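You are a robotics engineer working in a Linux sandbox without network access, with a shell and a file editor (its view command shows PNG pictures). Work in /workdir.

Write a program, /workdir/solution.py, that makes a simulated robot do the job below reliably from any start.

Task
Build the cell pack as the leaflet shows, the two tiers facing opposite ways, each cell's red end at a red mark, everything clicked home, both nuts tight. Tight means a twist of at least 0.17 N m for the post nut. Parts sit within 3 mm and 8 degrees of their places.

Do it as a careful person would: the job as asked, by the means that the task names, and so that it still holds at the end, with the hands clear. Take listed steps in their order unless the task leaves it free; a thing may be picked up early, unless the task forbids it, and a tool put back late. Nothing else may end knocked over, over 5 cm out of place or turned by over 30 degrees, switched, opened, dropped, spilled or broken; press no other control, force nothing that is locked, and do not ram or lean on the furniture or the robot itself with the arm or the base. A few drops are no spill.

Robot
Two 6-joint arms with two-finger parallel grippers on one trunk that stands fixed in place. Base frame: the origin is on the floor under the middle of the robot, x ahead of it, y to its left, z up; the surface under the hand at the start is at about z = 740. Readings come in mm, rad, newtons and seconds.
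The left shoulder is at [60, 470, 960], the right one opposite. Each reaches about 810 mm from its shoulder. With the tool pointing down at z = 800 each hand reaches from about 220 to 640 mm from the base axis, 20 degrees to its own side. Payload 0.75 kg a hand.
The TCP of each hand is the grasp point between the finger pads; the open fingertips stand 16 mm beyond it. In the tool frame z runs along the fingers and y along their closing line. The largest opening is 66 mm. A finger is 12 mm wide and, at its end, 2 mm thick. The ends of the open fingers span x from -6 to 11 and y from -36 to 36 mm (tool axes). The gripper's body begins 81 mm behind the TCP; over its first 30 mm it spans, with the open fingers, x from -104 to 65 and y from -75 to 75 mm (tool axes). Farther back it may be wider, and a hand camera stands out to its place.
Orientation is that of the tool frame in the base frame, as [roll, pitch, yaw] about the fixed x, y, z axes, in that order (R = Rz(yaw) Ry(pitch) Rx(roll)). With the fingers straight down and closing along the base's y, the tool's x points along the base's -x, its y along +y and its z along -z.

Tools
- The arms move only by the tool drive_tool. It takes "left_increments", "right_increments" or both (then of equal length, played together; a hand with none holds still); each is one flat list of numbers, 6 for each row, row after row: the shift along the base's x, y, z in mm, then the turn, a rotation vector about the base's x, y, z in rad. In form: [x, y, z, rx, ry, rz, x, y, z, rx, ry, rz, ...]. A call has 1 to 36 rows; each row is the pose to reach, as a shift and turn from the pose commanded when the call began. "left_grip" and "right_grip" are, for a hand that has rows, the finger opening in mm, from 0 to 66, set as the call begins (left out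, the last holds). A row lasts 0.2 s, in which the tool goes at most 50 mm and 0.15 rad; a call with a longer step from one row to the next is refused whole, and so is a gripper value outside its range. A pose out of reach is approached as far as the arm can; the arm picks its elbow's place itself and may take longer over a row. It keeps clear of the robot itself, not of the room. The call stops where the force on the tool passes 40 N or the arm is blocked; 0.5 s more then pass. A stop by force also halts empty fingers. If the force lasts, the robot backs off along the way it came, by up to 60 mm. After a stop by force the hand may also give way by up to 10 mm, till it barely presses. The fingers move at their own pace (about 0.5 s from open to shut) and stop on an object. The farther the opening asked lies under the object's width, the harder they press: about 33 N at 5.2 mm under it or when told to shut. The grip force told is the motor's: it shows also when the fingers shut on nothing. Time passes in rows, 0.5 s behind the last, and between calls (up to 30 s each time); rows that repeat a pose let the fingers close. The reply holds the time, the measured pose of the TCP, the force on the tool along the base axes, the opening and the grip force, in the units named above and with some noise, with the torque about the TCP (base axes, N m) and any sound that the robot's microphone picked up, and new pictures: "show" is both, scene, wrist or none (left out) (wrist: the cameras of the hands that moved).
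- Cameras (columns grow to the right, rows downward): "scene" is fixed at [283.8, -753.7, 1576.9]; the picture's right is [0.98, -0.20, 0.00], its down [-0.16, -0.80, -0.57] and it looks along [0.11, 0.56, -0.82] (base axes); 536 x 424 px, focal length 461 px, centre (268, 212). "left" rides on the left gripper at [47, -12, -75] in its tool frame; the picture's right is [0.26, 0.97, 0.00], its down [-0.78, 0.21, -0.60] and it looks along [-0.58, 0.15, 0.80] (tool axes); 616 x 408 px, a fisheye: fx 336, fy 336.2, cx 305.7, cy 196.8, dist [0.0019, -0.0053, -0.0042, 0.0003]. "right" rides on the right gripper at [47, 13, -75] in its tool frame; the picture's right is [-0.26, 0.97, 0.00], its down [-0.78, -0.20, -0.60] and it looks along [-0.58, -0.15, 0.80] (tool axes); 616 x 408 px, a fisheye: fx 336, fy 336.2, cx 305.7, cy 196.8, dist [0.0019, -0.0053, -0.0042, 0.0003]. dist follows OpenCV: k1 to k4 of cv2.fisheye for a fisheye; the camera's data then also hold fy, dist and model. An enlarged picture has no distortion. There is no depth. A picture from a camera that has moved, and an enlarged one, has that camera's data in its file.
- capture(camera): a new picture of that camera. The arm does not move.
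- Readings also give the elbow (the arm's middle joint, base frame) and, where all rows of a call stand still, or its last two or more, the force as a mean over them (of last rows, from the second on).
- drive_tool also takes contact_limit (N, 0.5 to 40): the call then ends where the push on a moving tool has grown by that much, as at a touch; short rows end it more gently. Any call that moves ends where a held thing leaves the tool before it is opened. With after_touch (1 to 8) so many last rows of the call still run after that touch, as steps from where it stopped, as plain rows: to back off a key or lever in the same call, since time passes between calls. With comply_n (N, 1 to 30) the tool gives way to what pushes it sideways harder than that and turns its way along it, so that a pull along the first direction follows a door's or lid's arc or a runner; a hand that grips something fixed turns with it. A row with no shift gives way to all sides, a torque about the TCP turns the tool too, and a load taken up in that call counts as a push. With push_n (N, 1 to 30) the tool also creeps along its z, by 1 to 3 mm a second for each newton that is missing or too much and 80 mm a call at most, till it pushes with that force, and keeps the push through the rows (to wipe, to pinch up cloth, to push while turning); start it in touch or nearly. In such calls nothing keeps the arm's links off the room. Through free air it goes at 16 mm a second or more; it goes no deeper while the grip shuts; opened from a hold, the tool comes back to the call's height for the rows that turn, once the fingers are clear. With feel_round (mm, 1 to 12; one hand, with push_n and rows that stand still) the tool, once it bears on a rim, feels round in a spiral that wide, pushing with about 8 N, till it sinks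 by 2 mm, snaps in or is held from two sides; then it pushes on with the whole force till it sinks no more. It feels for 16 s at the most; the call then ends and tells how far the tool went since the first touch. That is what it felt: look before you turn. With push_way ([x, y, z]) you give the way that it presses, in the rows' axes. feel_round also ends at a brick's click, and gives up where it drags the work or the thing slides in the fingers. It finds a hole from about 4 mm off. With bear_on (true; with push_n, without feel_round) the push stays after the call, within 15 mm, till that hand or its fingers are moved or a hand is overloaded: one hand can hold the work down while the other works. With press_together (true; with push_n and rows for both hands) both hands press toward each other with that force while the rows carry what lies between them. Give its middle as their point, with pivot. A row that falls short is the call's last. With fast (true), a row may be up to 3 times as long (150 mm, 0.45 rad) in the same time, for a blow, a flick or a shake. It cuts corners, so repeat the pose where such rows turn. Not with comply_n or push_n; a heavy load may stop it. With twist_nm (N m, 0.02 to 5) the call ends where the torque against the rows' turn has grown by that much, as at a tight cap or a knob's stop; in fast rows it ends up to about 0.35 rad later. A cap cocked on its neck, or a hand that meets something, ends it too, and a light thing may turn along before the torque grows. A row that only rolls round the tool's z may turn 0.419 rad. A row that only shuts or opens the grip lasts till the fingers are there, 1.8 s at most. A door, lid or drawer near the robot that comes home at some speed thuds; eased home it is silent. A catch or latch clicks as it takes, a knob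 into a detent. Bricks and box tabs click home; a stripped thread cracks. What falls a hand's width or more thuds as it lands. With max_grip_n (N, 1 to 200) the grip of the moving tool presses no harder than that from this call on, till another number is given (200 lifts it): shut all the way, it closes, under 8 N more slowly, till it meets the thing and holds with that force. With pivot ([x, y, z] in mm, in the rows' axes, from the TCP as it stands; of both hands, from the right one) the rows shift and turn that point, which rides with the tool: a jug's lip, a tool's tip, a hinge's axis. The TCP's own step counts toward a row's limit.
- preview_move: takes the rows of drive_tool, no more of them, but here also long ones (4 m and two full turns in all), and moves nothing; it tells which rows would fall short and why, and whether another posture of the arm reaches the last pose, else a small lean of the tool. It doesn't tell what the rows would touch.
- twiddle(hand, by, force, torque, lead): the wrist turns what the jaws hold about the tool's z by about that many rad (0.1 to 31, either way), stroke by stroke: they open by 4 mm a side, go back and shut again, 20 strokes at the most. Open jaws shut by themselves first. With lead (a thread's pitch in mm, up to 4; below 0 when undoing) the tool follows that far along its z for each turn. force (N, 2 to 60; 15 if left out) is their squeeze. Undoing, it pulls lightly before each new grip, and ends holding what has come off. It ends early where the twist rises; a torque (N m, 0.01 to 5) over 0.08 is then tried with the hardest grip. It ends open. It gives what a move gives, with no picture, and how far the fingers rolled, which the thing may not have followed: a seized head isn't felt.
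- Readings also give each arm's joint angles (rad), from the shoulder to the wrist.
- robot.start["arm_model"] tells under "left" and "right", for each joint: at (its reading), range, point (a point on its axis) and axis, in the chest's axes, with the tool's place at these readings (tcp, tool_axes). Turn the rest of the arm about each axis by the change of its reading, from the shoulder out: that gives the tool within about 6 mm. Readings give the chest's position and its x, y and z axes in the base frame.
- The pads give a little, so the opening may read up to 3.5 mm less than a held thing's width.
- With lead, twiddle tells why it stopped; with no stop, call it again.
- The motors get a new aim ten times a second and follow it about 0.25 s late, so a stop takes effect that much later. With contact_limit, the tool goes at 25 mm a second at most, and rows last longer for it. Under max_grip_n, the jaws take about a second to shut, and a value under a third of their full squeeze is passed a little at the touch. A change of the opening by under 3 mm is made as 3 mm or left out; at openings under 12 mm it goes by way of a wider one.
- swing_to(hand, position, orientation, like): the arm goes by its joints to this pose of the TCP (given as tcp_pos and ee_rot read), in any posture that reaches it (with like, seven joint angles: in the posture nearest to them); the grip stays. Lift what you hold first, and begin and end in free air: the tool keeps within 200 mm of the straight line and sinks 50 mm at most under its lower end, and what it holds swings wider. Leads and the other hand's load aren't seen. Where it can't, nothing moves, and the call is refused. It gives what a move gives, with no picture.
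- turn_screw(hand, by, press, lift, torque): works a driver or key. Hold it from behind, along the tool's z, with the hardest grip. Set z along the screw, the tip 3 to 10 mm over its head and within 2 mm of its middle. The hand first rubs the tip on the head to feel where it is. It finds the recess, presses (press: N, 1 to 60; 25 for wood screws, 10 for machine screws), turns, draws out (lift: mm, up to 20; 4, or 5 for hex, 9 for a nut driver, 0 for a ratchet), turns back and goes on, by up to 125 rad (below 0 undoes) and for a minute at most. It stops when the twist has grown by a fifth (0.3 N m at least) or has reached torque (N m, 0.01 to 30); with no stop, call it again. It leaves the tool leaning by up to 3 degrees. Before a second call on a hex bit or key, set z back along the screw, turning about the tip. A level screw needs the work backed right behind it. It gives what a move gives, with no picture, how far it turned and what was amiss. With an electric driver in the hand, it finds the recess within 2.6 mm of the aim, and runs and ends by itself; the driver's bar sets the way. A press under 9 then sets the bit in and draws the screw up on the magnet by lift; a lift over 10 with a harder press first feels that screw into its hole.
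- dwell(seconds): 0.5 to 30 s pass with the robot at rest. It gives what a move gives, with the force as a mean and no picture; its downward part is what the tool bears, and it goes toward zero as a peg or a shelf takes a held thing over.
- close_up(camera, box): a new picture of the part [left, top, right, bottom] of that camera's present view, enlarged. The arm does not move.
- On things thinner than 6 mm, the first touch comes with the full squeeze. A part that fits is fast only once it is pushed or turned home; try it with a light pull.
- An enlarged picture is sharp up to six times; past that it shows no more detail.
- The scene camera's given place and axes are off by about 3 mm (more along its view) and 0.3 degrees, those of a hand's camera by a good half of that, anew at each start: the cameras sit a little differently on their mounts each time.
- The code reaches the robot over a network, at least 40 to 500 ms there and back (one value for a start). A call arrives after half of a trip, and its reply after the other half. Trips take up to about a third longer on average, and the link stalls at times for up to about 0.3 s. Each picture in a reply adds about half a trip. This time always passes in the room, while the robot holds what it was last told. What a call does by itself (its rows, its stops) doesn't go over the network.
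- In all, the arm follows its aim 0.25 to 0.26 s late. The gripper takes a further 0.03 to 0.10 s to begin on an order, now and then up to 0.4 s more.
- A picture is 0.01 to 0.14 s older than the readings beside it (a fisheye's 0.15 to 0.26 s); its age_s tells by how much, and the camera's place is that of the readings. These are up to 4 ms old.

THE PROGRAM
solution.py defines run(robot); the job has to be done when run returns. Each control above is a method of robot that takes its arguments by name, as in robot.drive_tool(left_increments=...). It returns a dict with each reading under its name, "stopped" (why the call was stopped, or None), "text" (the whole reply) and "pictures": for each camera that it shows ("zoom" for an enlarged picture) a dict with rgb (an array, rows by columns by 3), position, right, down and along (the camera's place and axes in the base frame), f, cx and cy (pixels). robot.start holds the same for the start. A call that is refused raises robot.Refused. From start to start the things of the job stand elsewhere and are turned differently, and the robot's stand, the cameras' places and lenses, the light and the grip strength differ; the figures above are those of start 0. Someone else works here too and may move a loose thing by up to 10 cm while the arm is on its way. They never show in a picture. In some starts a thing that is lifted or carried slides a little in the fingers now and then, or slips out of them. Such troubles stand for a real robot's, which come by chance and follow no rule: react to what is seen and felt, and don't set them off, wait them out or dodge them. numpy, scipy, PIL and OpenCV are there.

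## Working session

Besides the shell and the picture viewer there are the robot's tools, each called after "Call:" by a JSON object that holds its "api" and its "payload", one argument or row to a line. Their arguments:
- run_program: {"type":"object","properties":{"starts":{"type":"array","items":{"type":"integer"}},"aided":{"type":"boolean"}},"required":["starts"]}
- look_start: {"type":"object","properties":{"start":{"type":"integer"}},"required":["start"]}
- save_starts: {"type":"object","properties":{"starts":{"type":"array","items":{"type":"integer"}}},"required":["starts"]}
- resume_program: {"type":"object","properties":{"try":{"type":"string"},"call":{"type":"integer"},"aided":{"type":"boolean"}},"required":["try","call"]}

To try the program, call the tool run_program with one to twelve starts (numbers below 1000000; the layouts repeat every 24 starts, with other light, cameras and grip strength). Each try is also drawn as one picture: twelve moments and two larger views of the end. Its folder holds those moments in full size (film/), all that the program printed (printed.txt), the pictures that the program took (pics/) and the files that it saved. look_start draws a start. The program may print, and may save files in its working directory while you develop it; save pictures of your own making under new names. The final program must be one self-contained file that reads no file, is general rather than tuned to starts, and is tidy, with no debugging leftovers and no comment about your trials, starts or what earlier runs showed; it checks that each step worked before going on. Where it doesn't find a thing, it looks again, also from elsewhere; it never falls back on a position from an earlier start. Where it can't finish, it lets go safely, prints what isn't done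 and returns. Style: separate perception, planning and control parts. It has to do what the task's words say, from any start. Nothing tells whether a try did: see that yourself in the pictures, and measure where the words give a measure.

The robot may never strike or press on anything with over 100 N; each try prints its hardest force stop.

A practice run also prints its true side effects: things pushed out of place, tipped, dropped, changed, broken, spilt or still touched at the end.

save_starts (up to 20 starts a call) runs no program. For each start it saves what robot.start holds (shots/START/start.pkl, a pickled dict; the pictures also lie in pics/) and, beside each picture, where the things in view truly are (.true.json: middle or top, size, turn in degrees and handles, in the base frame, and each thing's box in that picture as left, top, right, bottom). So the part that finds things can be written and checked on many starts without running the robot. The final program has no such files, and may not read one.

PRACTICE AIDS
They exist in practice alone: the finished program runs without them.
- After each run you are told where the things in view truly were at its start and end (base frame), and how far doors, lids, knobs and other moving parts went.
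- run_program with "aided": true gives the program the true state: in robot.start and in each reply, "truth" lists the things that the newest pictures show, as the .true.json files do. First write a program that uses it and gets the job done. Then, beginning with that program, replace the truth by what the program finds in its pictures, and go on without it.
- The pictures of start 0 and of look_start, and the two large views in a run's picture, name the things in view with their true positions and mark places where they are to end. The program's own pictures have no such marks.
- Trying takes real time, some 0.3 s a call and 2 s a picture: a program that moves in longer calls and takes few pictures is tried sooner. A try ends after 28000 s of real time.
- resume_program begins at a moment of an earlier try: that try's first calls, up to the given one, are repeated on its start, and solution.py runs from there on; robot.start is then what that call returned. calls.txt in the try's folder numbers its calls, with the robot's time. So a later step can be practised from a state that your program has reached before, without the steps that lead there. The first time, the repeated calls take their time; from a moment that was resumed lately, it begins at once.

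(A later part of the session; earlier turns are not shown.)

View /workdir/v/a.png

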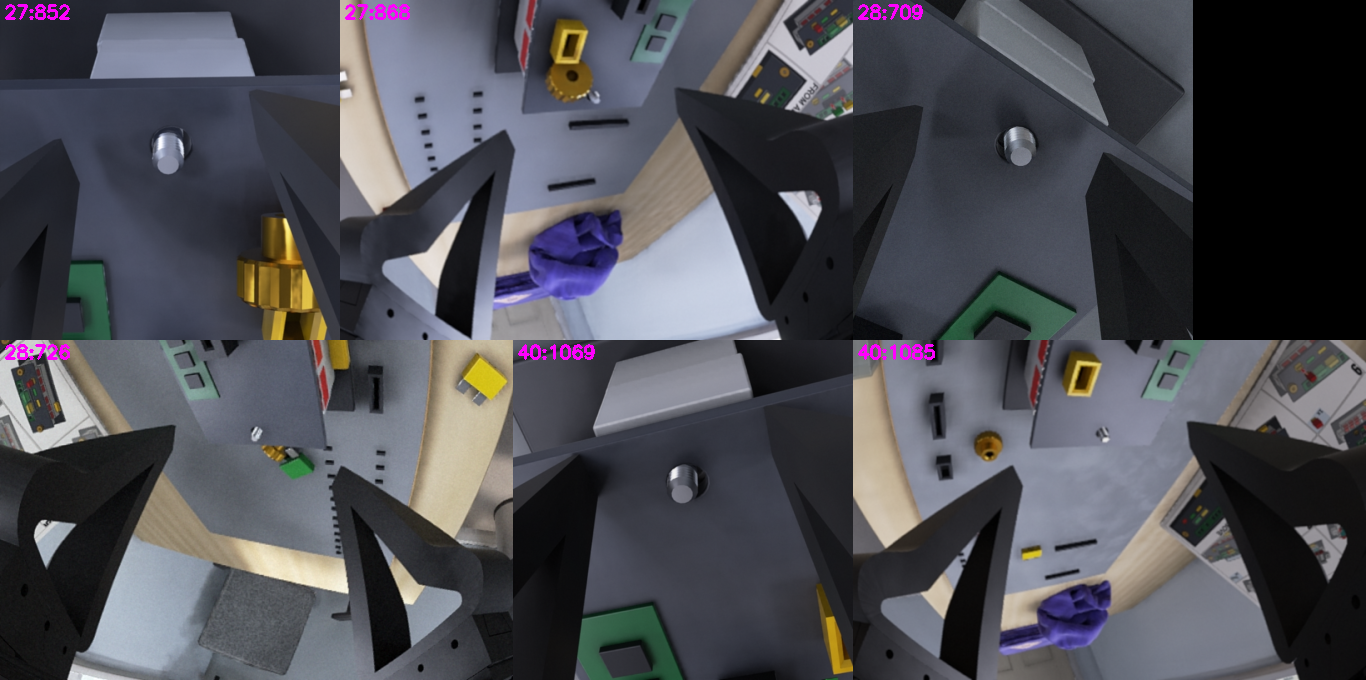

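```bash
cd /workdir; wc -l src/*.py; cat src/h_control.py
```

```text
   152 src/a_geometry.py
   198 src/b_parts.py
   305 src/c_vision.py
   186 src/d_arm.py
   140 src/e_world.py
   343 src/f_find.py
   247 src/g_plan.py
   251 src/h_control.py
   491 src/i_skills.py
   198 src/j_job.py
  2511 total


# =====================================================================================
# Control
# =====================================================================================

MOST_ROWS = 34
# How far a joint's aim leads it (rad): for each unit of its load, while it slides, and at most while it sticks.
DROOP = np.array([0, -7, -3.8, -19, -22, 0]) / 1000
SLIDING = np.array([2.4, 7, 6, 2.5, 3.4, 3]) / 1000
STICKING = np.array([3.5, 7, 7, 5.5, 5.5, 7]) / 1000
LOADED_FRICTION = np.array([0, 4, 0, 0, 0, 0]) / 1000
STIFFNESS = np.array([240, 240, 230, 40, 40, 40])
# The share of each joint's friction that a push has to overcome, and the force from which a push is given in one go.
PRESSING, FIRM = np.array([0, 0.85, 1, 0, 0, 0]), 35
SHOULDER, ROLL = np.eye(6)[[1, 5]]
AIM_LOW = JOINT_LOW - [0, 0, 0.04, 0, 0.1, 0]


class Failed(Exception):
    """A step did not work."""


class Link:
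    """Passes calls to the robot, keeps the newest of each reading and counts the clicks that are heard."""

    def __init__(self, robot):
        self.robot, self.reply, self.clicks = robot, dict(robot.start), 0

    def call(self, tool, **arguments):
        try:
            reply = getattr(self.robot, tool)(**arguments)
        except self.robot.Refused as refusal:
            raise Failed(f'{tool} was refused: {refusal}') from refusal
        self.clicks += any(line.startswith('heard') and ('snap' in line or 'click' in line) for line in reply['text'].splitlines())
        self.reply.update({'stopped': None}, **reply)
        return self.reply


class Hand:
    """Moves one arm along paths of joint angles, making up for the joints' friction, and takes its pictures.

    `held` is the thing between its fingers, `load` that thing's pose in the tool's frame, and `plan` the transfer it was taken for.
    `lost` lists the things that have slipped from it.
    """

    def __init__(self, link, side):
        self.link, self.side = link, side
        self.lens = Picture(link.reply['pictures'][side])
        self.arm, self.mounts = Arm(side, inv(self.reading) @ self.lens.camera), 1
        self.signs = np.where([1, 0, 0, 1, 0, 1], -self.arm.sign, 1)
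        self.aim, self.opening = self.balance(self.q), self.gap
        self.held, self.load, self.plan, self.hold_gap, self.lost = None, None, None, 0.0, []

    def read(self, name):
        return self.link.reply[f'{self.side}_{name}']

    @property
    def reading(self):
        return pose(self.read('tcp_pos'), Rotation.from_euler('xyz', self.read('ee_rot')).as_matrix())

    @property
    def q(self):
        """The joint angles: their own coarse readings, refined by the reading of the tool's pose."""
        coarse = np.delete(self.read('joint angles'), 2) * self.signs
        tool, origins, axes = self.arm.chain(coarse)
        trust = 1 / np.array([0.1] * 3 + [0.001] * 3) ** 2
        rates = np.hstack([np.cross(axes, tool[:3, 3] - origins), axes])
        return coarse + np.linalg.solve(rates * trust @ rates.T + np.eye(6) / 0.0006 ** 2, rates * trust @ between(tool, self.reading))

    @property
    def tool(self):
        return self.arm.true_pose(self.q)

    @property
    def gap(self):
        return self.read('finger_gap')

    def command(self, aims, grip=None, **options):
        """Send the motors through joint aims, one for each row or as many more as the rows' limits need."""
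        rows, last = [], self.aim
        for aim in np.clip(aims, AIM_LOW, JOINT_HIGH):
            count = 1
            while row_efforts(self.arm, np.linspace(last, aim, count + 1)).max() > 1:
                count += 1
            rows += list(np.linspace(last, aim, count + 1)[1:])
            last = aim
        if grip is not None:
            options[f'{self.side}_grip'] = self.opening = float(grip)
        while rows:
            start = self.arm.read_pose(self.aim)
            steps = [between(start, p) for p in self.arm.read_pose(np.array(rows[:MOST_ROWS]))]
            count = next((k for k, step in enumerate(steps) if np.linalg.norm(step[3:]) > 2.9), len(steps))
            reply = self.link.call('drive_tool', **{f'{self.side}_increments': np.ravel(steps[:count]).tolist()}, **options)
            self.aim, rows = (self.q, []) if reply['stopped'] else (rows[count - 1], rows[count:])
            self.check_hold()

    def check_hold(self):
        if self.held:
            self.held.place = self.tool @ self.load
            if abs(self.gap - self.hold_gap) > 3 or 'left the tool' in (self.link.reply['stopped'] or ''):
                self.lost.append(self.let_go())
                raise Failed(f'the {self.lost[-1].kind.name} slipped out of the fingers')

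    def let_go(self):
        thing, self.held = self.held, None
        thing.held = False
        return thing

    def balance(self, q):
        """The aim at which the motors just bear the arm's weight."""
        return q + DROOP * self.arm.loads(q)

    def friction(self, q, unloaded):
        return unloaded + LOADED_FRICTION * self.arm.loads(q)

    def anchor(self):
        """Set the motors' aim anew by a swing on the spot: a stop or a row that fell short leaves it unknown."""
        self.aim = np.clip(self.balance(self.q), AIM_LOW, JOINT_HIGH)
        tool = self.arm.read_pose(self.aim)
        self.link.call('swing_to', hand=self.side, position=tool[:3, 3].tolist(), like=np.insert(self.aim * self.signs, 2, 0).tolist(),
                       orientation=Rotation.from_matrix(tool[:3, :3]).as_euler('xyz').tolist())
        self.check_hold()

    def follow(self, path, rest=0, **options):
        """Go through joint angles, one for each row."""
        at, way, aims = self.q, np.zeros(6), []
        for q in path:
            moves = np.abs(q - at) > 0.001
            way, at = np.where(moves, np.sign(q - at), way), np.where(moves, q, at)
            aims.append(self.balance(q) + way * self.friction(q, SLIDING))
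        self.command(aims + aims[-1:] * rest, **options)

    def creep(self, goal, points, share=0.65, rows=2):
        """Lean on the joints, too gently for them to jump, so that points on the tool drift towards a goal pose's."""
        q = self.q
        miss = (apply(goal, points) - apply(self.tool, points)) * [1, 1, 0.3]
        rates = self.arm.rates(q, points) * [1, 1, 0.3]
        wanted = np.einsum('pjk,pk->j', rates, miss) / np.maximum(np.sqrt((rates ** 2).sum((0, 2)) * len(points)), 60)
        self.command([self.balance(q) + share * self.friction(q, STICKING) * np.clip(wanted / 0.3, -1, 1)] * rows)

    def line(self, goal, speed=8.0, **options):
        """Move the tool straight to a pose, by about `speed` mm in a row."""
        start = self.tool
        step = between(start, goal)
        count = int(max(np.linalg.norm(step[:3]), 100 * np.linalg.norm(step[3:])) / speed) + 2
        shares = np.sin(np.linspace(0, QUARTER, count + 1)[1:]) if count > 2 else (0.5, 1)
        self.follow(self.arm.joints(np.array([nudge(start, step * share) for share in shares])), **options)

    def miss(self, goal, points):
        """How far points on the tool are from where a goal pose has them: to the side, and in height."""
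        off = apply(self.tool, points) - apply(goal, points)
        return np.linalg.norm(off[:, :2], axis=1).max(), off[:, 2].mean()

    def settle(self, goal, points, tolerance, tries=4):
        """Work points on the tool to within a tolerance of where a goal pose has them."""
        for _ in range(tries):
            aside, above = self.miss(goal, points)
            if max(aside, 0.7 * abs(above)) < tolerance:
                break
            if aside > 3 or abs(above) > 1.5:
                self.follow([self.arm.joints(goal)])
            else:
                self.creep(goal, points)

    def on_arc(self, goal, points):
        """The tool's pose at its present height from which the shoulder alone would lower it to a goal pose."""
        q = self.arm.joints(goal)
        return self.arm.true_pose(q + SHOULDER * self.miss(goal, points)[1] / self.arm.rates(q, points)[:, 1, 2].mean())

    def align(self, goal, points, tolerance, tries=8):
        """Work points on the tool onto the shoulder's arc down to a goal pose. Returns how far they stay off."""
        for _ in range(tries):
            wanted = self.on_arc(goal, points)
            if self.miss(wanted, points)[0] < tolerance:
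                break
            self.creep(wanted, points)
        return self.miss(self.on_arc(goal, points), points)[0]

    def sink(self, depth, points):
        """Lower points on the tool by the shoulder alone, which moves without jumps."""
        q, depth = self.q, max(depth, 0)
        turn = -depth / self.arm.rates(q, points)[:, 1, 2].mean()
        self.follow([q + SHOULDER * turn * share for share in np.linspace(0, 1, int(depth / 2.5) + 2)[1:]], rest=1)

    def press(self, goal, point, forces):
        """Push a point on the tool straight down to a goal pose, harder and harder till there is a click, and ease off again."""
        q, clicks = self.arm.joints(goal), self.link.clicks
        lead = -self.arm.rates(q, [point])[0, :, 2] / 1000 / STIFFNESS
        idle = self.balance(q) + PRESSING * np.sign(lead) * self.friction(q, SLIDING)
        for force in forces:
            self.command(np.linspace(self.aim, idle + force * lead, 6 if force < FIRM else 2)[1:])
            if self.link.clicks > clicks or self.link.reply['stopped']:
                break
        self.command(np.linspace(self.aim, self.balance(self.q), 4)[1:])

    def feel(self):
        """Bear down lightly and feel round in a spiral till the held part sinks in."""
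        self.command([self.aim] * 2, push_n=6, feel_round=3, push_way=[0, 0, -1])
        self.anchor()

    def roll(self, angle, step, grip=None, **options):
        """Turn the last joint alone to an angle, by `step` in a row, after the fingers have gone to `grip`. Returns why it stopped."""
        turn, rows = angle - self.aim[5], []
        if grip is not None:
            options[f'{self.side}_grip'] = self.opening = float(grip)
            rows = [0, 0, 0]
        rows += list(np.linspace(0, turn, int(abs(turn) / step) + 2)[1:])
        steps = np.outer(rows, np.r_[0, 0, 0, self.arm.read_pose(self.aim)[:3, 2]])
        stopped = self.link.call('drive_tool', **{f'{self.side}_increments': steps.ravel().tolist()}, **options)['stopped']
        self.aim = self.q if stopped else self.aim + ROLL * turn
        return stopped

    @property
    def twist(self):
        """The torque against a forward roll."""
        return -self.reading[:3, 2] @ self.read('wrist_torque')

    def bear_down(self, share):
        """Take a share of the shoulder's friction off the way down."""
        q = self.q
        self.command([self.balance(q) + SHOULDER * share * self.friction(q, SLIDING)])

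    def grip(self, opening, **options):
        self.command([self.aim], grip=opening, **options)

    def unjam(self):
        """Narrow fingers that could not open as far as told: they are wedged, and would take along what is round them."""
        if self.gap < self.opening - 1.2:
            self.grip(min(self.opening - 3, self.gap))

    def picture(self):
        """A new picture of the hand's camera, taken at rest."""
        for _ in range(3):
            before = self.reading
            self.command([self.aim], show='wrist')
            if np.linalg.norm(between(before, self.reading)[:3]) < 0.8:
                break
        data = self.link.reply['pictures'][self.side]
        self.mounts += 1
        change = between(self.arm.given_mount, inv(self.reading) @ Picture(data).camera)
        self.arm.given_mount = nudge(self.arm.given_mount, change / self.mounts)
        return HandPicture(data, self.arm, self.q, self.gap)

    def close_up(self, point, radius):
        """An enlarged picture of what lies within a radius of a point."""
        seen = apply(inv(self.tool @ self.arm.mount()), point)
        half = np.clip(self.lens.focal[0] * radius / np.linalg.norm(seen), 40, self.lens.height / 2)
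        middle = np.clip(self.lens.project(seen), half, np.array([self.lens.width, self.lens.height]) - half)
        data = self.link.call('close_up', camera=self.side, box=[int(v) for v in np.r_[middle - half, middle + half]])['pictures']['zoom']
        return HandPicture(data, self.arm, self.q, self.gap)
```

```bash
cd /workdir; cat src/i_skills.py
```

```text
# =====================================================================================
# Skills
# =====================================================================================

ROLL_END, TIGHT, TWIST_AIM = 2.8, 0.17, 0.26
PUSHES, FIRM_PUSHES, LIGHT_PUSH = (6, 11, 16, 21, 26, 31), (11, 21, 42), (9,)


class Worker:
    """Both hands, with what they can do to the things of the world. One hand works while the other is parked."""

    def __init__(self, robot):
        self.link, self.world = Link(robot), World()
        self.hands = {side: Hand(self.link, side) for side in ('left', 'right')}
        self.finder = Finder(self.world, [hand.arm for hand in self.hands.values()])
        self.parked, self.sweeps = set(), 0

    def nearer_hand(self, point):
        return self.hands['left' if point[1] > 0 else 'right']

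    def working_hand(self, point):
        """The hand that is at work near a point, or else the nearer one."""
        near = [hand for hand in self.hands.values() if np.linalg.norm(hand.tool[:2, 3] - point[:2]) < 130 and hand not in self.parked]
        return near[0] if near else self.nearer_hand(point)

    def park(self, hand):
        if hand not in self.parked:
            self.travel(hand, hand.arm.joints(pose((310, hand.arm.sign * 520, 990), leaning(-hand.arm.sign * 0.5))))
            self.parked.add(hand)

    def engage(self, hand):
        for other in self.hands.values():
            if other is not hand:
                self.park(other)
        self.parked.discard(hand)

    def travel(self, hand, goal, grip=None):
        """Go to joint angles, over everything in the way."""
        gaps = sorted(float(round(gap)) for gap in (hand.gap, hand.gap if grip is None else grip))
        load = apply(hand.load, hand.held.kind.skin) if hand.held else None
        for _ in range(3):
            path = plan_transit(hand.arm, self.world.relief([hand.held]), hand.q, goal, gaps, load)
            if hand.arm.true_pose(path[1])[2, 3] > hand.tool[2, 3] + 12:
                hand.follow(paced(hand.arm, path[:2]))
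                path = path[1:]
            hand.follow(paced(hand.arm, path, 0.7 if hand.held else 1.0), grip=grip)
            hand.anchor()
            if np.abs(hand.q - goal).max() < 0.08:
                return
            self.lift(hand, 20)
        raise Failed(f'the {hand.side} hand does not get to its goal')

    def view(self, hand, target, wish, distance):
        """A picture of a point from about the wished side, or None if the hand can get none."""
        goal = plan_view(hand.arm, self.world.relief(), target, wish, distance)
        if goal is None:
            return None
        self.engage(hand)
        self.travel(hand, goal, WIDEST)
        return hand.picture()

    def locate(self, hand, thing, reach):
        """Find a large part within a reach of where it is expected, looking from several sides if need be."""
        for yaw, along in ((0, 0), (-50, -0.5), (50, 0.5), (-90, 0), (0, 1), (0, -1)):
            target = thing.middle + EY * along * reach[1]
            picture = self.view(hand, target, leaning(hand.arm.sign * yaw * DEG), 300)
            if picture is not None and self.finder.sight(picture, thing, reach) is not None:
                return picture
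        raise Failed(f'the {thing.kind.name} is not to be seen')

    def study(self, hand, thing, views):
        """Look at a large part from several sides (yaw, tilt, heading of the tilt, distance), to calibrate the arm."""
        for yaw, tilt, towards, distance in views:
            wish = leaning(hand.arm.sign * yaw * DEG, tilt * DEG, hand.arm.sign * towards * DEG)
            picture = self.view(hand, thing.middle + [0, hand.arm.sign * 20, 10], wish, distance)
            if picture is not None:
                self.finder.sight(picture, thing, (24, 24))

    def calibrate(self):
        """Find the deck, the base, the holder and the mat, and learn from them how the arms err."""
        left, right, world = self.hands['left'], self.hands['right'], self.world
        round_side_part = ((0, 0, 0, 210), (70, 20, 90, 170), (-70, 25, -90, 170), (0, 35, 0, 200))
        round_base = ((-50, 30, -60, 190), (30, 20, -60, 200), (-100, 25, -90, 170))
        deck = world.add(DECK, flat(550, -320, MAT_Z + RISER, 0))
        self.finder.sight_fingers(self.locate(right, deck, (110, 200)))
        self.study(right, deck, round_side_part)
        base = world.add(BASE, shift(y=ROW_PITCH, z=-RISER) @ deck.place)
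        self.locate(right, base, (110, 110))
        self.study(right, base, round_base)
        holder = world.add(HOLDER, base.place @ flat(0, ROW_PITCH, 0, np.pi))
        self.finder.sight_fingers(self.locate(left, holder, (130, 130)))
        self.study(left, holder, round_side_part)
        self.study(left, base, round_base)
        places = [shift(z=-RISER) @ deck.place @ shift(y=ROW_PITCH), base.place, holder.place @ flat(0, ROW_PITCH, 0, np.pi)]
        agreed = min(places, key=lambda place: sum(np.linalg.norm(place - other) for other in places))
        world.add(MAT, base.place if np.linalg.norm(agreed - base.place) < 10 else agreed)

    def survey(self, depth, wanted=None):
        """Note the loose parts up to a depth behind the table's edge, looking till every spot has shown or a wanted kind turns up."""
        spots, pictures = self.finder.open_ground(depth), []
        while len(spots) and not self.world.loose(wanted):
            near = spots[np.linalg.norm(spots - spots[0], axis=1) < 190]
            target = near[np.linalg.norm(near - near.mean(0), axis=1).argmin()]
            hand, self.sweeps = self.nearer_hand(target), self.sweeps + 1
            yaw, towards = hand.arm.sign * np.array([(-120, 60), (0, 180), (60, -120), (-60, 120)][self.sweeps % 4]) * DEG
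            picture = self.view(hand, target, leaning(yaw, 12 * DEG, towards), 230)
            spots = spots[np.linalg.norm(spots - target, axis=1) > 35]
            if picture is not None:
                self.finder.scan(picture)
                pictures.append(picture)
                spots = spots[~self.finder.shows_well(picture, spots)]
        return pictures

    def close_looks(self, thing, headings):
        """Measure a small part from one heading after the other. Yields each enlarged picture, and how much of the part it shows."""
        hand = self.nearer_hand(thing.middle)
        for towards in headings:
            if self.view(hand, thing.middle, leaning(towards, 14 * DEG, towards), 140) is not None:
                picture = hand.close_up(thing.middle, thing.kind.shape[0].radius + 18)
                fit = self.finder.measure(picture, thing)
                if fit.share > thing.kind.convincing:
                    thing.place = fit.place
                yield picture, fit.count * (fit.share > thing.kind.convincing)

    def inspect_cover(self, cover):
        """Look at the cover from several sides to tell which is the open one. Returns whether it is there."""
        across, votes, misses = heading(cover.place[:, 0 if abs(cover.place[2, 2]) > 0.7 else 2]), [], 0
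        for picture, count in self.close_looks(cover, across + np.array([0, 180, 35, -145, -35, 145]) * DEG):
            if count > 95:
                votes.append(self.finder.open_side(picture, cover))
            misses += count <= 95
            if misses > len(votes) + 2 or (len(votes) > 1 and abs(sum(votes)) > 0.1):
                break
        if sum(votes) < 0:
            cover.place = cover.place @ pose(EZ * COVER_SIZE[2], rot(UPSIDE_DOWN))
        return len(votes) > 1

    def find_cover(self, pictures, middle, reach):
        for _, place in self.finder.search_cover(pictures, middle, reach)[:4]:
            if self.inspect_cover(self.world.add(COVER, place)):
                return
            self.world.things.pop()

    def look_over(self, point):
        """Look at the surroundings of a point from three sides, and note the loose parts."""
        hand, pictures = self.nearer_hand(point), []
        for towards in hand.arm.sign * np.array([-160, -40, 80]) * DEG:
            picture = self.view(hand, np.r_[point[:2] - 30 * rot(EZ * towards)[:2, 0], MAT_Z], leaning(towards, 14 * DEG, towards), 250)
            if picture is not None:
                self.finder.scan(picture)
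                pictures.append(picture)
        return pictures

    def look_for(self, thing):
        """Find a part again that has been moved or has fallen."""
        if thing.kind in LARGE:
            return self.relocate(thing)
        if thing in self.world.things:
            self.world.things.remove(thing)
        pictures = self.look_over(thing.middle)
        if thing.kind is COVER:
            self.find_cover(pictures, thing.middle, (130, 130))

    def relocate(self, thing):
        """Find a large part again, near where it was, on the mat or on the pack."""
        thing.landmark, last = None, thing.place
        levels = {HOLDER: (0, POST_TOP - 10, HOLDER_Z), DECK: (0, POST_TOP - 5), BASE: (0,)}[thing.kind]
        for yaw, along in ((0, 0), (-50, -70), (50, 70), (-90, 0), (0, -200), (0, 200)):
            centre = last[:3, 3] * [1, 1, 0] + [0, along, MAT_Z]
            hand = self.nearer_hand(centre)
            picture = self.view(hand, centre, leaning(hand.arm.sign * yaw * DEG), 300)
            for level in levels:
                thing.place = flat(*centre[:2], MAT_Z + level, heading(last[:, 0]))
                fit = picture and self.finder.fit_level(picture, thing, (120, 120), 45)
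                if fit:
                    thing.place = fit.place
                    return self.world.move_pack(self.world.the(BASE).place)
        thing.place = last
        raise Failed(f'the {thing.kind.name} is not to be found')

    def examine(self, hand, thing):
        """Measure a loose part, and its neighbours, from close above. Returns whether it shows clearly."""
        picture = hand.picture()
        self.finder.scan(picture)
        if thing not in self.world.things:
            return False
        if thing.kind in LARGE:
            fit = self.finder.fit_level(picture, thing) or self.finder.fit_level(picture, thing, (40, 40))
        else:
            fit = self.finder.measure(hand.close_up(thing.middle, thing.kind.shape[0].radius + 14), thing)
        if fit is None or fit.share < thing.kind.convincing * (0.85 - 0.1 * min(thing.failures, 2)):
            return False
        thing.place, thing.landmark = fit.place, None
        return True

    def clarify(self, thing):
        """Look again, from elsewhere, at a part that did not show where it was expected."""
        thing.failures += 1
        if thing.kind in LARGE or thing not in self.world.things \
                or not any(count for _, count in self.close_looks(thing, (thing.failures + np.arange(3)) * 2.1)):
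            self.look_for(thing)

    def approach(self, thing, plan):
        """Bring a hand over a part and measure it. Returns the tool's pose for the grip, or None if the plan no longer holds."""
        hand = self.hands[plan.arm.side]
        self.engage(hand)
        self.travel(hand, hand.arm.joints(raised(thing.place @ plan.pick_twin @ plan.grasp, HOVER)), WIDEST)
        if not self.examine(hand, thing):
            self.clarify(thing)
            return None
        tools = raised(thing.place @ thing.kind.twins @ plan.grasp, HOVER)
        steps = np.array([between(hand.tool, tool) for tool in tools])
        near = (np.linalg.norm(steps[:, :3], axis=1) < 20) & (np.linalg.norm(steps[:, 3:], axis=1) < 0.5)
        wanted = np.outer(near, np.arange(len(grasps_of(thing.kind)[0])) == plan.number)
        stance = Stances(hand.arm, self.world.relief([thing]), thing.kind, thing.place, Stances.PICKING, thing.shallowness + 1, 15, wanted)
        if not np.isfinite(stance.costs[plan.number]):
            return None
        plan.pick_twin, plan.opening = stance.twins[plan.number], stance.openings[plan.number]
        return raised(thing.place @ plan.pick_twin @ plan.grasp, stance.lifts[plan.number])

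    def grasp(self, hand, thing, plan, tool):
        """Come down on a part and shut the fingers on it."""
        tips = TIP + np.outer([-0.5, 0.5], EY * plan.opening)
        hand.follow(hand.arm.joints(np.array([raised(tool, height) for height in (HOVER - 4, HOVER - 8, 22, 16, 10, 5, 2, 0.5, 0)])), grip=plan.opening)
        hand.settle(tool, tips, 1.5)
        nominal = inv(plan.grasp)
        hand.load = nudge(nominal, between(nominal, inv(hand.tool) @ thing.place @ plan.pick_twin) * [1, 0, 1, 0, 1, 0])
        hand.grip(0, max_grip_n=thing.kind.squeeze)
        if not -5 < hand.gap - plan.width < 2.5:
            hand.grip(plan.opening)
            thing.failures += 1
            raise Failed(f'the fingers did not get hold of the {thing.kind.name}')
        hand.held, hand.plan, hand.hold_gap, thing.held = thing, plan, hand.gap, True

    def release(self, hand, opening):
        hand.let_go().place = hand.tool @ hand.load @ inv(hand.plan.put_twin)
        hand.grip(opening)

    def lift(self, hand, height):
        hand.unjam()
        hand.line(raised(hand.tool, height), 10)
        hand.anchor()

    def measure_load(self, hand):
        """Measure how the held part sits in the fingers. Returns the whole picture."""
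        thing, whole = hand.held, hand.picture()
        picture = whole if thing.kind in LARGE else hand.close_up(thing.middle, thing.kind.shape[0].radius + 14)
        fit = self.finder.fit_held(picture, thing)
        if fit.share > 0.45:
            thing.place, hand.load = fit.place, inv(picture.tool) @ fit.place
        return whole

    def set_down(self, hand):
        """Put the held part down on the place of its plan, if that is still free."""
        plan, thing = hand.plan, hand.held
        self.travel(hand, hand.arm.joints(raised(plan.goal @ plan.put_twin @ inv(hand.load), HOVER)))
        self.finder.scan(self.measure_load(hand))
        points = apply(plan.goal, thing.kind.skin)
        if self.world.relief([thing]).height(points, 4).max() > points[:, 2].min() + 6:
            raise Failed(f'the place for the {thing.kind.name} is taken')
        tool = plan.goal @ plan.put_twin @ inv(hand.load)
        hand.line(raised(tool, 5), 6)
        above = hand.miss(tool, [TIP])[1]
        if above < 11:
            hand.sink(above + 6, [TIP])
        if hand.miss(tool, [TIP])[1] > 7:
            self.world.unseen.append(([box(around(0, 90), around(0, 90), (-10, above), GROUND)], shift(*points.mean(0))))
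            raise Failed(f'something lies on the place for the {thing.kind.name}')
        hand.command([hand.balance(hand.q)])
        self.release(hand, plan.width + 12)
        self.lift(hand, HOVER)

    def slide(self, hand, goal):
        """Drag the held base over the mat, aiming the farther ahead the more it lags."""
        tool, lead = goal @ inv(hand.load), np.zeros(6)
        for _ in range(5):
            hand.line(nudge(raised(tool, 3), lead), 7, rest=1)
            lag = between(hand.tool, tool) * [1, 1, 0, 0, 0, 1]
            if np.linalg.norm(lag[:2]) < 3:
                break
            lead = np.clip(lead + 0.9 * lag, -35, 35)
        hand.command(np.linspace(hand.aim, hand.balance(hand.q), 3)[1:])
        self.release(hand, 22)
        self.lift(hand, HOVER + 10)
        self.find_pack(hand)

    def find_pack(self, hand):
        picture = hand.picture()
        if not any(self.finder.track_pack(picture, reach) for reach in (4, 9, 16)):
            raise Failed('the pack does not show clearly')

    def review_pack(self):
        """Look at the pack from above, and at what lies on and round it."""
        base = self.world.the(BASE)
        picture = self.view(self.working_hand(base.middle), base.middle, leaning(0), 220)
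        if picture is not None and any(self.finder.track_pack(picture, reach) for reach in (4, 9, 16)):
            self.finder.scan(picture)
        else:
            self.relocate(base)

    def seated(self, hand, height=0.0):
        """The tool's pose at which the held part is a height above its seat."""
        return raised(self.world.the(BASE).place @ hand.plan.seat.home @ hand.plan.put_twin @ inv(hand.load), height)

    def rehearse(self, plan):
        """Measure the pack from where the hand will hold a part that is large enough to hide it."""
        hand = self.hands[plan.arm.side]
        self.engage(hand)
        self.travel(hand, hand.arm.joints(raised(plan.goal @ plan.put_twin @ plan.grasp, plan.seat.entry + 15)), WIDEST)
        self.find_pack(hand)

    def gauge(self, hand):
        """Measure the held part and, unless it hides that, the pack. Returns the part's guides in the tool's frame."""
        self.measure_load(hand)
        if hand.held.kind not in LARGE:
            self.find_pack(hand)
        return apply(hand.load @ inv(hand.plan.put_twin), hand.plan.seat.guides)

    def enter(self, hand, seat, offset):
        """Line the held part up with its seat and lower it in, feeling for the way if it catches. Returns how high its guides stay."""
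        def caught():
            return hand.miss(mouth, guides)[1] > -seat.bite

        guides = self.gauge(hand)
        hand.line(self.seated(hand, seat.entry + 7), 5)
        hand.settle(self.seated(hand, seat.entry + 6), guides, 2.5)
        if seat.kind is not CELL:
            guides = self.gauge(hand)
        mouth = shift(y=offset) @ self.seated(hand, seat.entry)
        hand.align(mouth, guides, 1.2 if seat.kind is CELL else 0.35)
        hand.sink(hand.miss(mouth, guides)[1] + 7, guides)
        if caught():
            hand.press(raised(mouth, -5), guides.mean(0), [3])
        if caught():
            hand.feel()
        if not caught() and seat.kind is not NUT:
            hand.line(self.seated(hand, seat.give + seat.drop), 3.5, rest=1)
            if seat.kind is not CELL:
                self.measure_load(hand)
        home = self.world.the(BASE).place @ seat.home
        return (apply(hand.held.place @ inv(hand.plan.put_twin), seat.guides) - apply(home, seat.guides))[:, 2]

    def insert(self, hand):
        """Put the held part into its seat and let go of it. A cover that rides on one end, and so draws the hand towards its
        other end, is tried farther towards the first.
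        """
        thing, seat, offset, clicks = hand.held, hand.plan.seat, 0.0, self.link.clicks
        self.travel(hand, hand.arm.joints(self.seated(hand, seat.entry + 20)))
        for _ in range(5):
            heights = self.enter(hand, seat, offset)
            if (heights.mean() if seat.kind is CELL else heights.max()) < seat.entry - seat.bite:
                break
            if seat.kind is COVER:
                drawn = between(self.seated(hand), hand.tool)[1] - offset
                offset += 1.2 * np.clip((heights[1] - heights[0]) / 4 - drawn / 2, -1, 1)
            self.lift(hand, seat.entry + 15 - heights.min())
        else:
            raise Failed(f'the {seat.name} does not go into its place')
        if seat.forces and self.link.clicks == clicks:
            hand.press(self.seated(hand), apply(hand.load @ inv(hand.plan.put_twin), seat.guides.mean(0)), seat.forces)
        thing.clicked = self.link.clicks > clicks
        if seat.kind is NUT:
            hand.bear_down(1.0)
            hand.roll(hand.aim[5] + 0.8, 0.2)
        self.release(hand, hand.plan.width + (3.5 if seat.kind is CELL else 12))
        thing.seat, thing.place = seat, self.world.the(BASE).place @ seat.home
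        if seat.kind is not NUT:
            self.lift(hand, 22)

    def measure_seated(self, hand, thing):
        """How high above its home a part is, or None if it doesn't show in its seat."""
        seat = thing.seat
        self.find_pack(hand)
        picture = hand.picture() if thing.kind in LARGE else hand.close_up(thing.middle, thing.kind.shape[0].radius + 16)
        fit, place = self.finder.fit_seated(picture, thing, min(seat.entry, 11))
        in_line = np.linalg.norm(place[:2, 3]) < 2.5 and place[2, 2] > np.cos(8 * DEG)
        low = place[2, 3] < (seat.entry + 1 if thing.kind is NUT else seat.give + 6)
        return place[2, 3] if fit.share > thing.kind.convincing - 0.1 and in_line and low else None

    @staticmethod
    def unseat(thing):
        """Count a part that is astray as loose again."""
        thing.place, thing.seat = raised(thing.place, thing.seat.entry / 2), None
        thing.failures += 1
        raise Failed(f'the {thing.kind.name} does not sit in its place')

    def inspect_seat(self, hand, thing):
        """Check a part in its seat from one side after the other, till it shows there. Returns how high above its home it is."""
        for towards in (-20, -75, 35):
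            self.view(hand, thing.middle, leaning(hand.arm.sign * (towards + 20) * DEG, 30 * DEG, hand.arm.sign * towards * DEG), 170)
            height = self.measure_seated(hand, thing)
            if height is not None:
                return height
        self.unseat(thing)

    def push_home(self, hand, thing, along, forces):
        """Press with the fingertips on a part, a share of its length off its middle: till it clicks, if it is one that does."""
        seat, clicks = thing.seat, self.link.clicks
        gap, yaws = (8.0, (0, np.pi)) if thing.kind is CELL else (3.0, np.arange(0, 360, 20) * DEG)
        top = shift(*along * np.diff(seat.guides, axis=0)[0] * (thing.kind not in LARGE) + EZ * seat.top)
        tool = plan_push(hand.arm, self.world.relief(), thing.place @ top, gap, yaws, hand.tool)
        if tool is None:
            raise Failed(f'the fingertips cannot get at the {thing.kind.name}')
        on_part, step = inv(thing.place) @ tool, between(hand.tool, raised(tool, seat.give + 8))
        if np.linalg.norm(step[3:]) > 0.3 or np.linalg.norm(step[:2]) > 25 or step[2] > 0:
            self.travel(hand, hand.arm.joints(raised(tool, seat.give + 22)), 30.0)
            self.find_pack(hand)
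        tool, point = thing.place @ on_part, apply(inv(on_part), top[:3, 3])
        touch = raised(tool, seat.give + 2)
        hand.line(raised(touch, 6), 4, grip=gap)
        hand.align(touch, [point], 1.2)
        hand.sink(hand.miss(touch, [point])[1] + 2, [point])
        if hand.miss(tool, [point])[1] > seat.entry - seat.bite + 1.5:
            self.unseat(thing)
        hand.press(tool, point, forces if seat.clicks else LIGHT_PUSH)
        thing.clicked = self.link.clicks > clicks
        self.lift(hand, 30)

    def secure(self, hand, thing):
        """Make a part that is in its seat fast there: clicked home, lying flat, or screwed tight."""
        seat = thing.seat
        if thing.kind is NUT:
            self.tighten(hand, thing, self.run_down(hand, thing))
            hand.grip(36.0)
            return self.lift(hand, 25)
        heights = []
        for along, forces in ((0, PUSHES), (0.25, FIRM_PUSHES), (-0.25, FIRM_PUSHES)):
            if not thing.clicked and (seat.clicks or along):
                if thing.kind is not CELL and hand.arm.sign * thing.middle[1] < -10:
                    hand = self.nearer_hand(thing.middle)
                    self.engage(hand)
                self.push_home(hand, thing, along, forces)
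            if thing.clicked:
                return
            heights.append(self.inspect_seat(hand, thing))
            if heights[-1] < 2 and not seat.clicks:
                return
        if np.median(heights) > 0.6:
            raise Failed(f'the {seat.name} is not home')

    def reach_nut(self, hand, nut):
        """Bring the open fingers down round a nut on its post."""
        self.travel(hand, hand.arm.joints(raised(over_nut(nut, QUARTER), 30)), 36.0)
        self.find_pack(hand)
        hand.line(over_nut(nut, QUARTER), 5)

    def regrip_nut(self, hand, nut, angle, squeeze):
        """Open, measure the pack and the nut on its post, wind the wrist back and shut again. Returns the nut's height over its seat."""
        if np.linalg.norm(hand.tool[:3, 3] - nut.middle) > 20:
            self.reach_nut(hand, nut)
        hand.bear_down(0)
        hand.roll(hand.q[0] + hand.arm.sign * QUARTER, 0.4, grip=36.0)
        hand.anchor()
        height = self.measure_seated(hand, nut)
        if height is None:
            self.lift(hand, 25)
            height = self.inspect_seat(hand, nut)
            self.reach_nut(hand, nut)
        hand.roll(angle, 0.4)
        hand.settle(over_nut(nut, heading(hand.tool[:, 0])), [TIP], 0.8)
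        hand.grip(0, max_grip_n=squeeze)
        return height

    def run_down(self, hand, nut):
        """Spin a nut down its post with a light grip till it is felt and seen to sit. Returns the wrist's idle torque."""
        idle = []
        for _ in range(14):
            height = self.regrip_nut(hand, nut, -ROLL_END, 14.0)
            hand.bear_down(0.3 if height < nut.seat.entry - 2.5 else 1.0)
            if not hand.roll(ROLL_END, 0.3 if height > 2.2 else 0.165, twist_nm=0.09):
                idle.append(hand.twist)
            elif height < 1.8:
                return max(np.median(idle), 0.04) if idle else 0.06
        raise Failed('the nut does not run down its post')

    def tighten(self, hand, nut, idle):
        """Turn a nut on in small steps with the hardest grip, till the twist is well over what is asked. Returns that twist."""
        best = 0.0
        for _ in range(3):
            self.regrip_nut(hand, nut, -1.0, 200.0)
            twists = [0.0]
            while len(twists) < 20 and best < TWIST_AIM:
                hand.roll(hand.aim[5] + (0.04 if twists[-1] > 0.1 else 0.08), 0.05)
                twists.append(hand.twist - idle)
                best = max(best, min(twists[-2:]))
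            hand.roll(hand.q[5], 0.05)
            if best > TIGHT + 0.03:
                return best
        raise Failed('the nut does not get tight')
```

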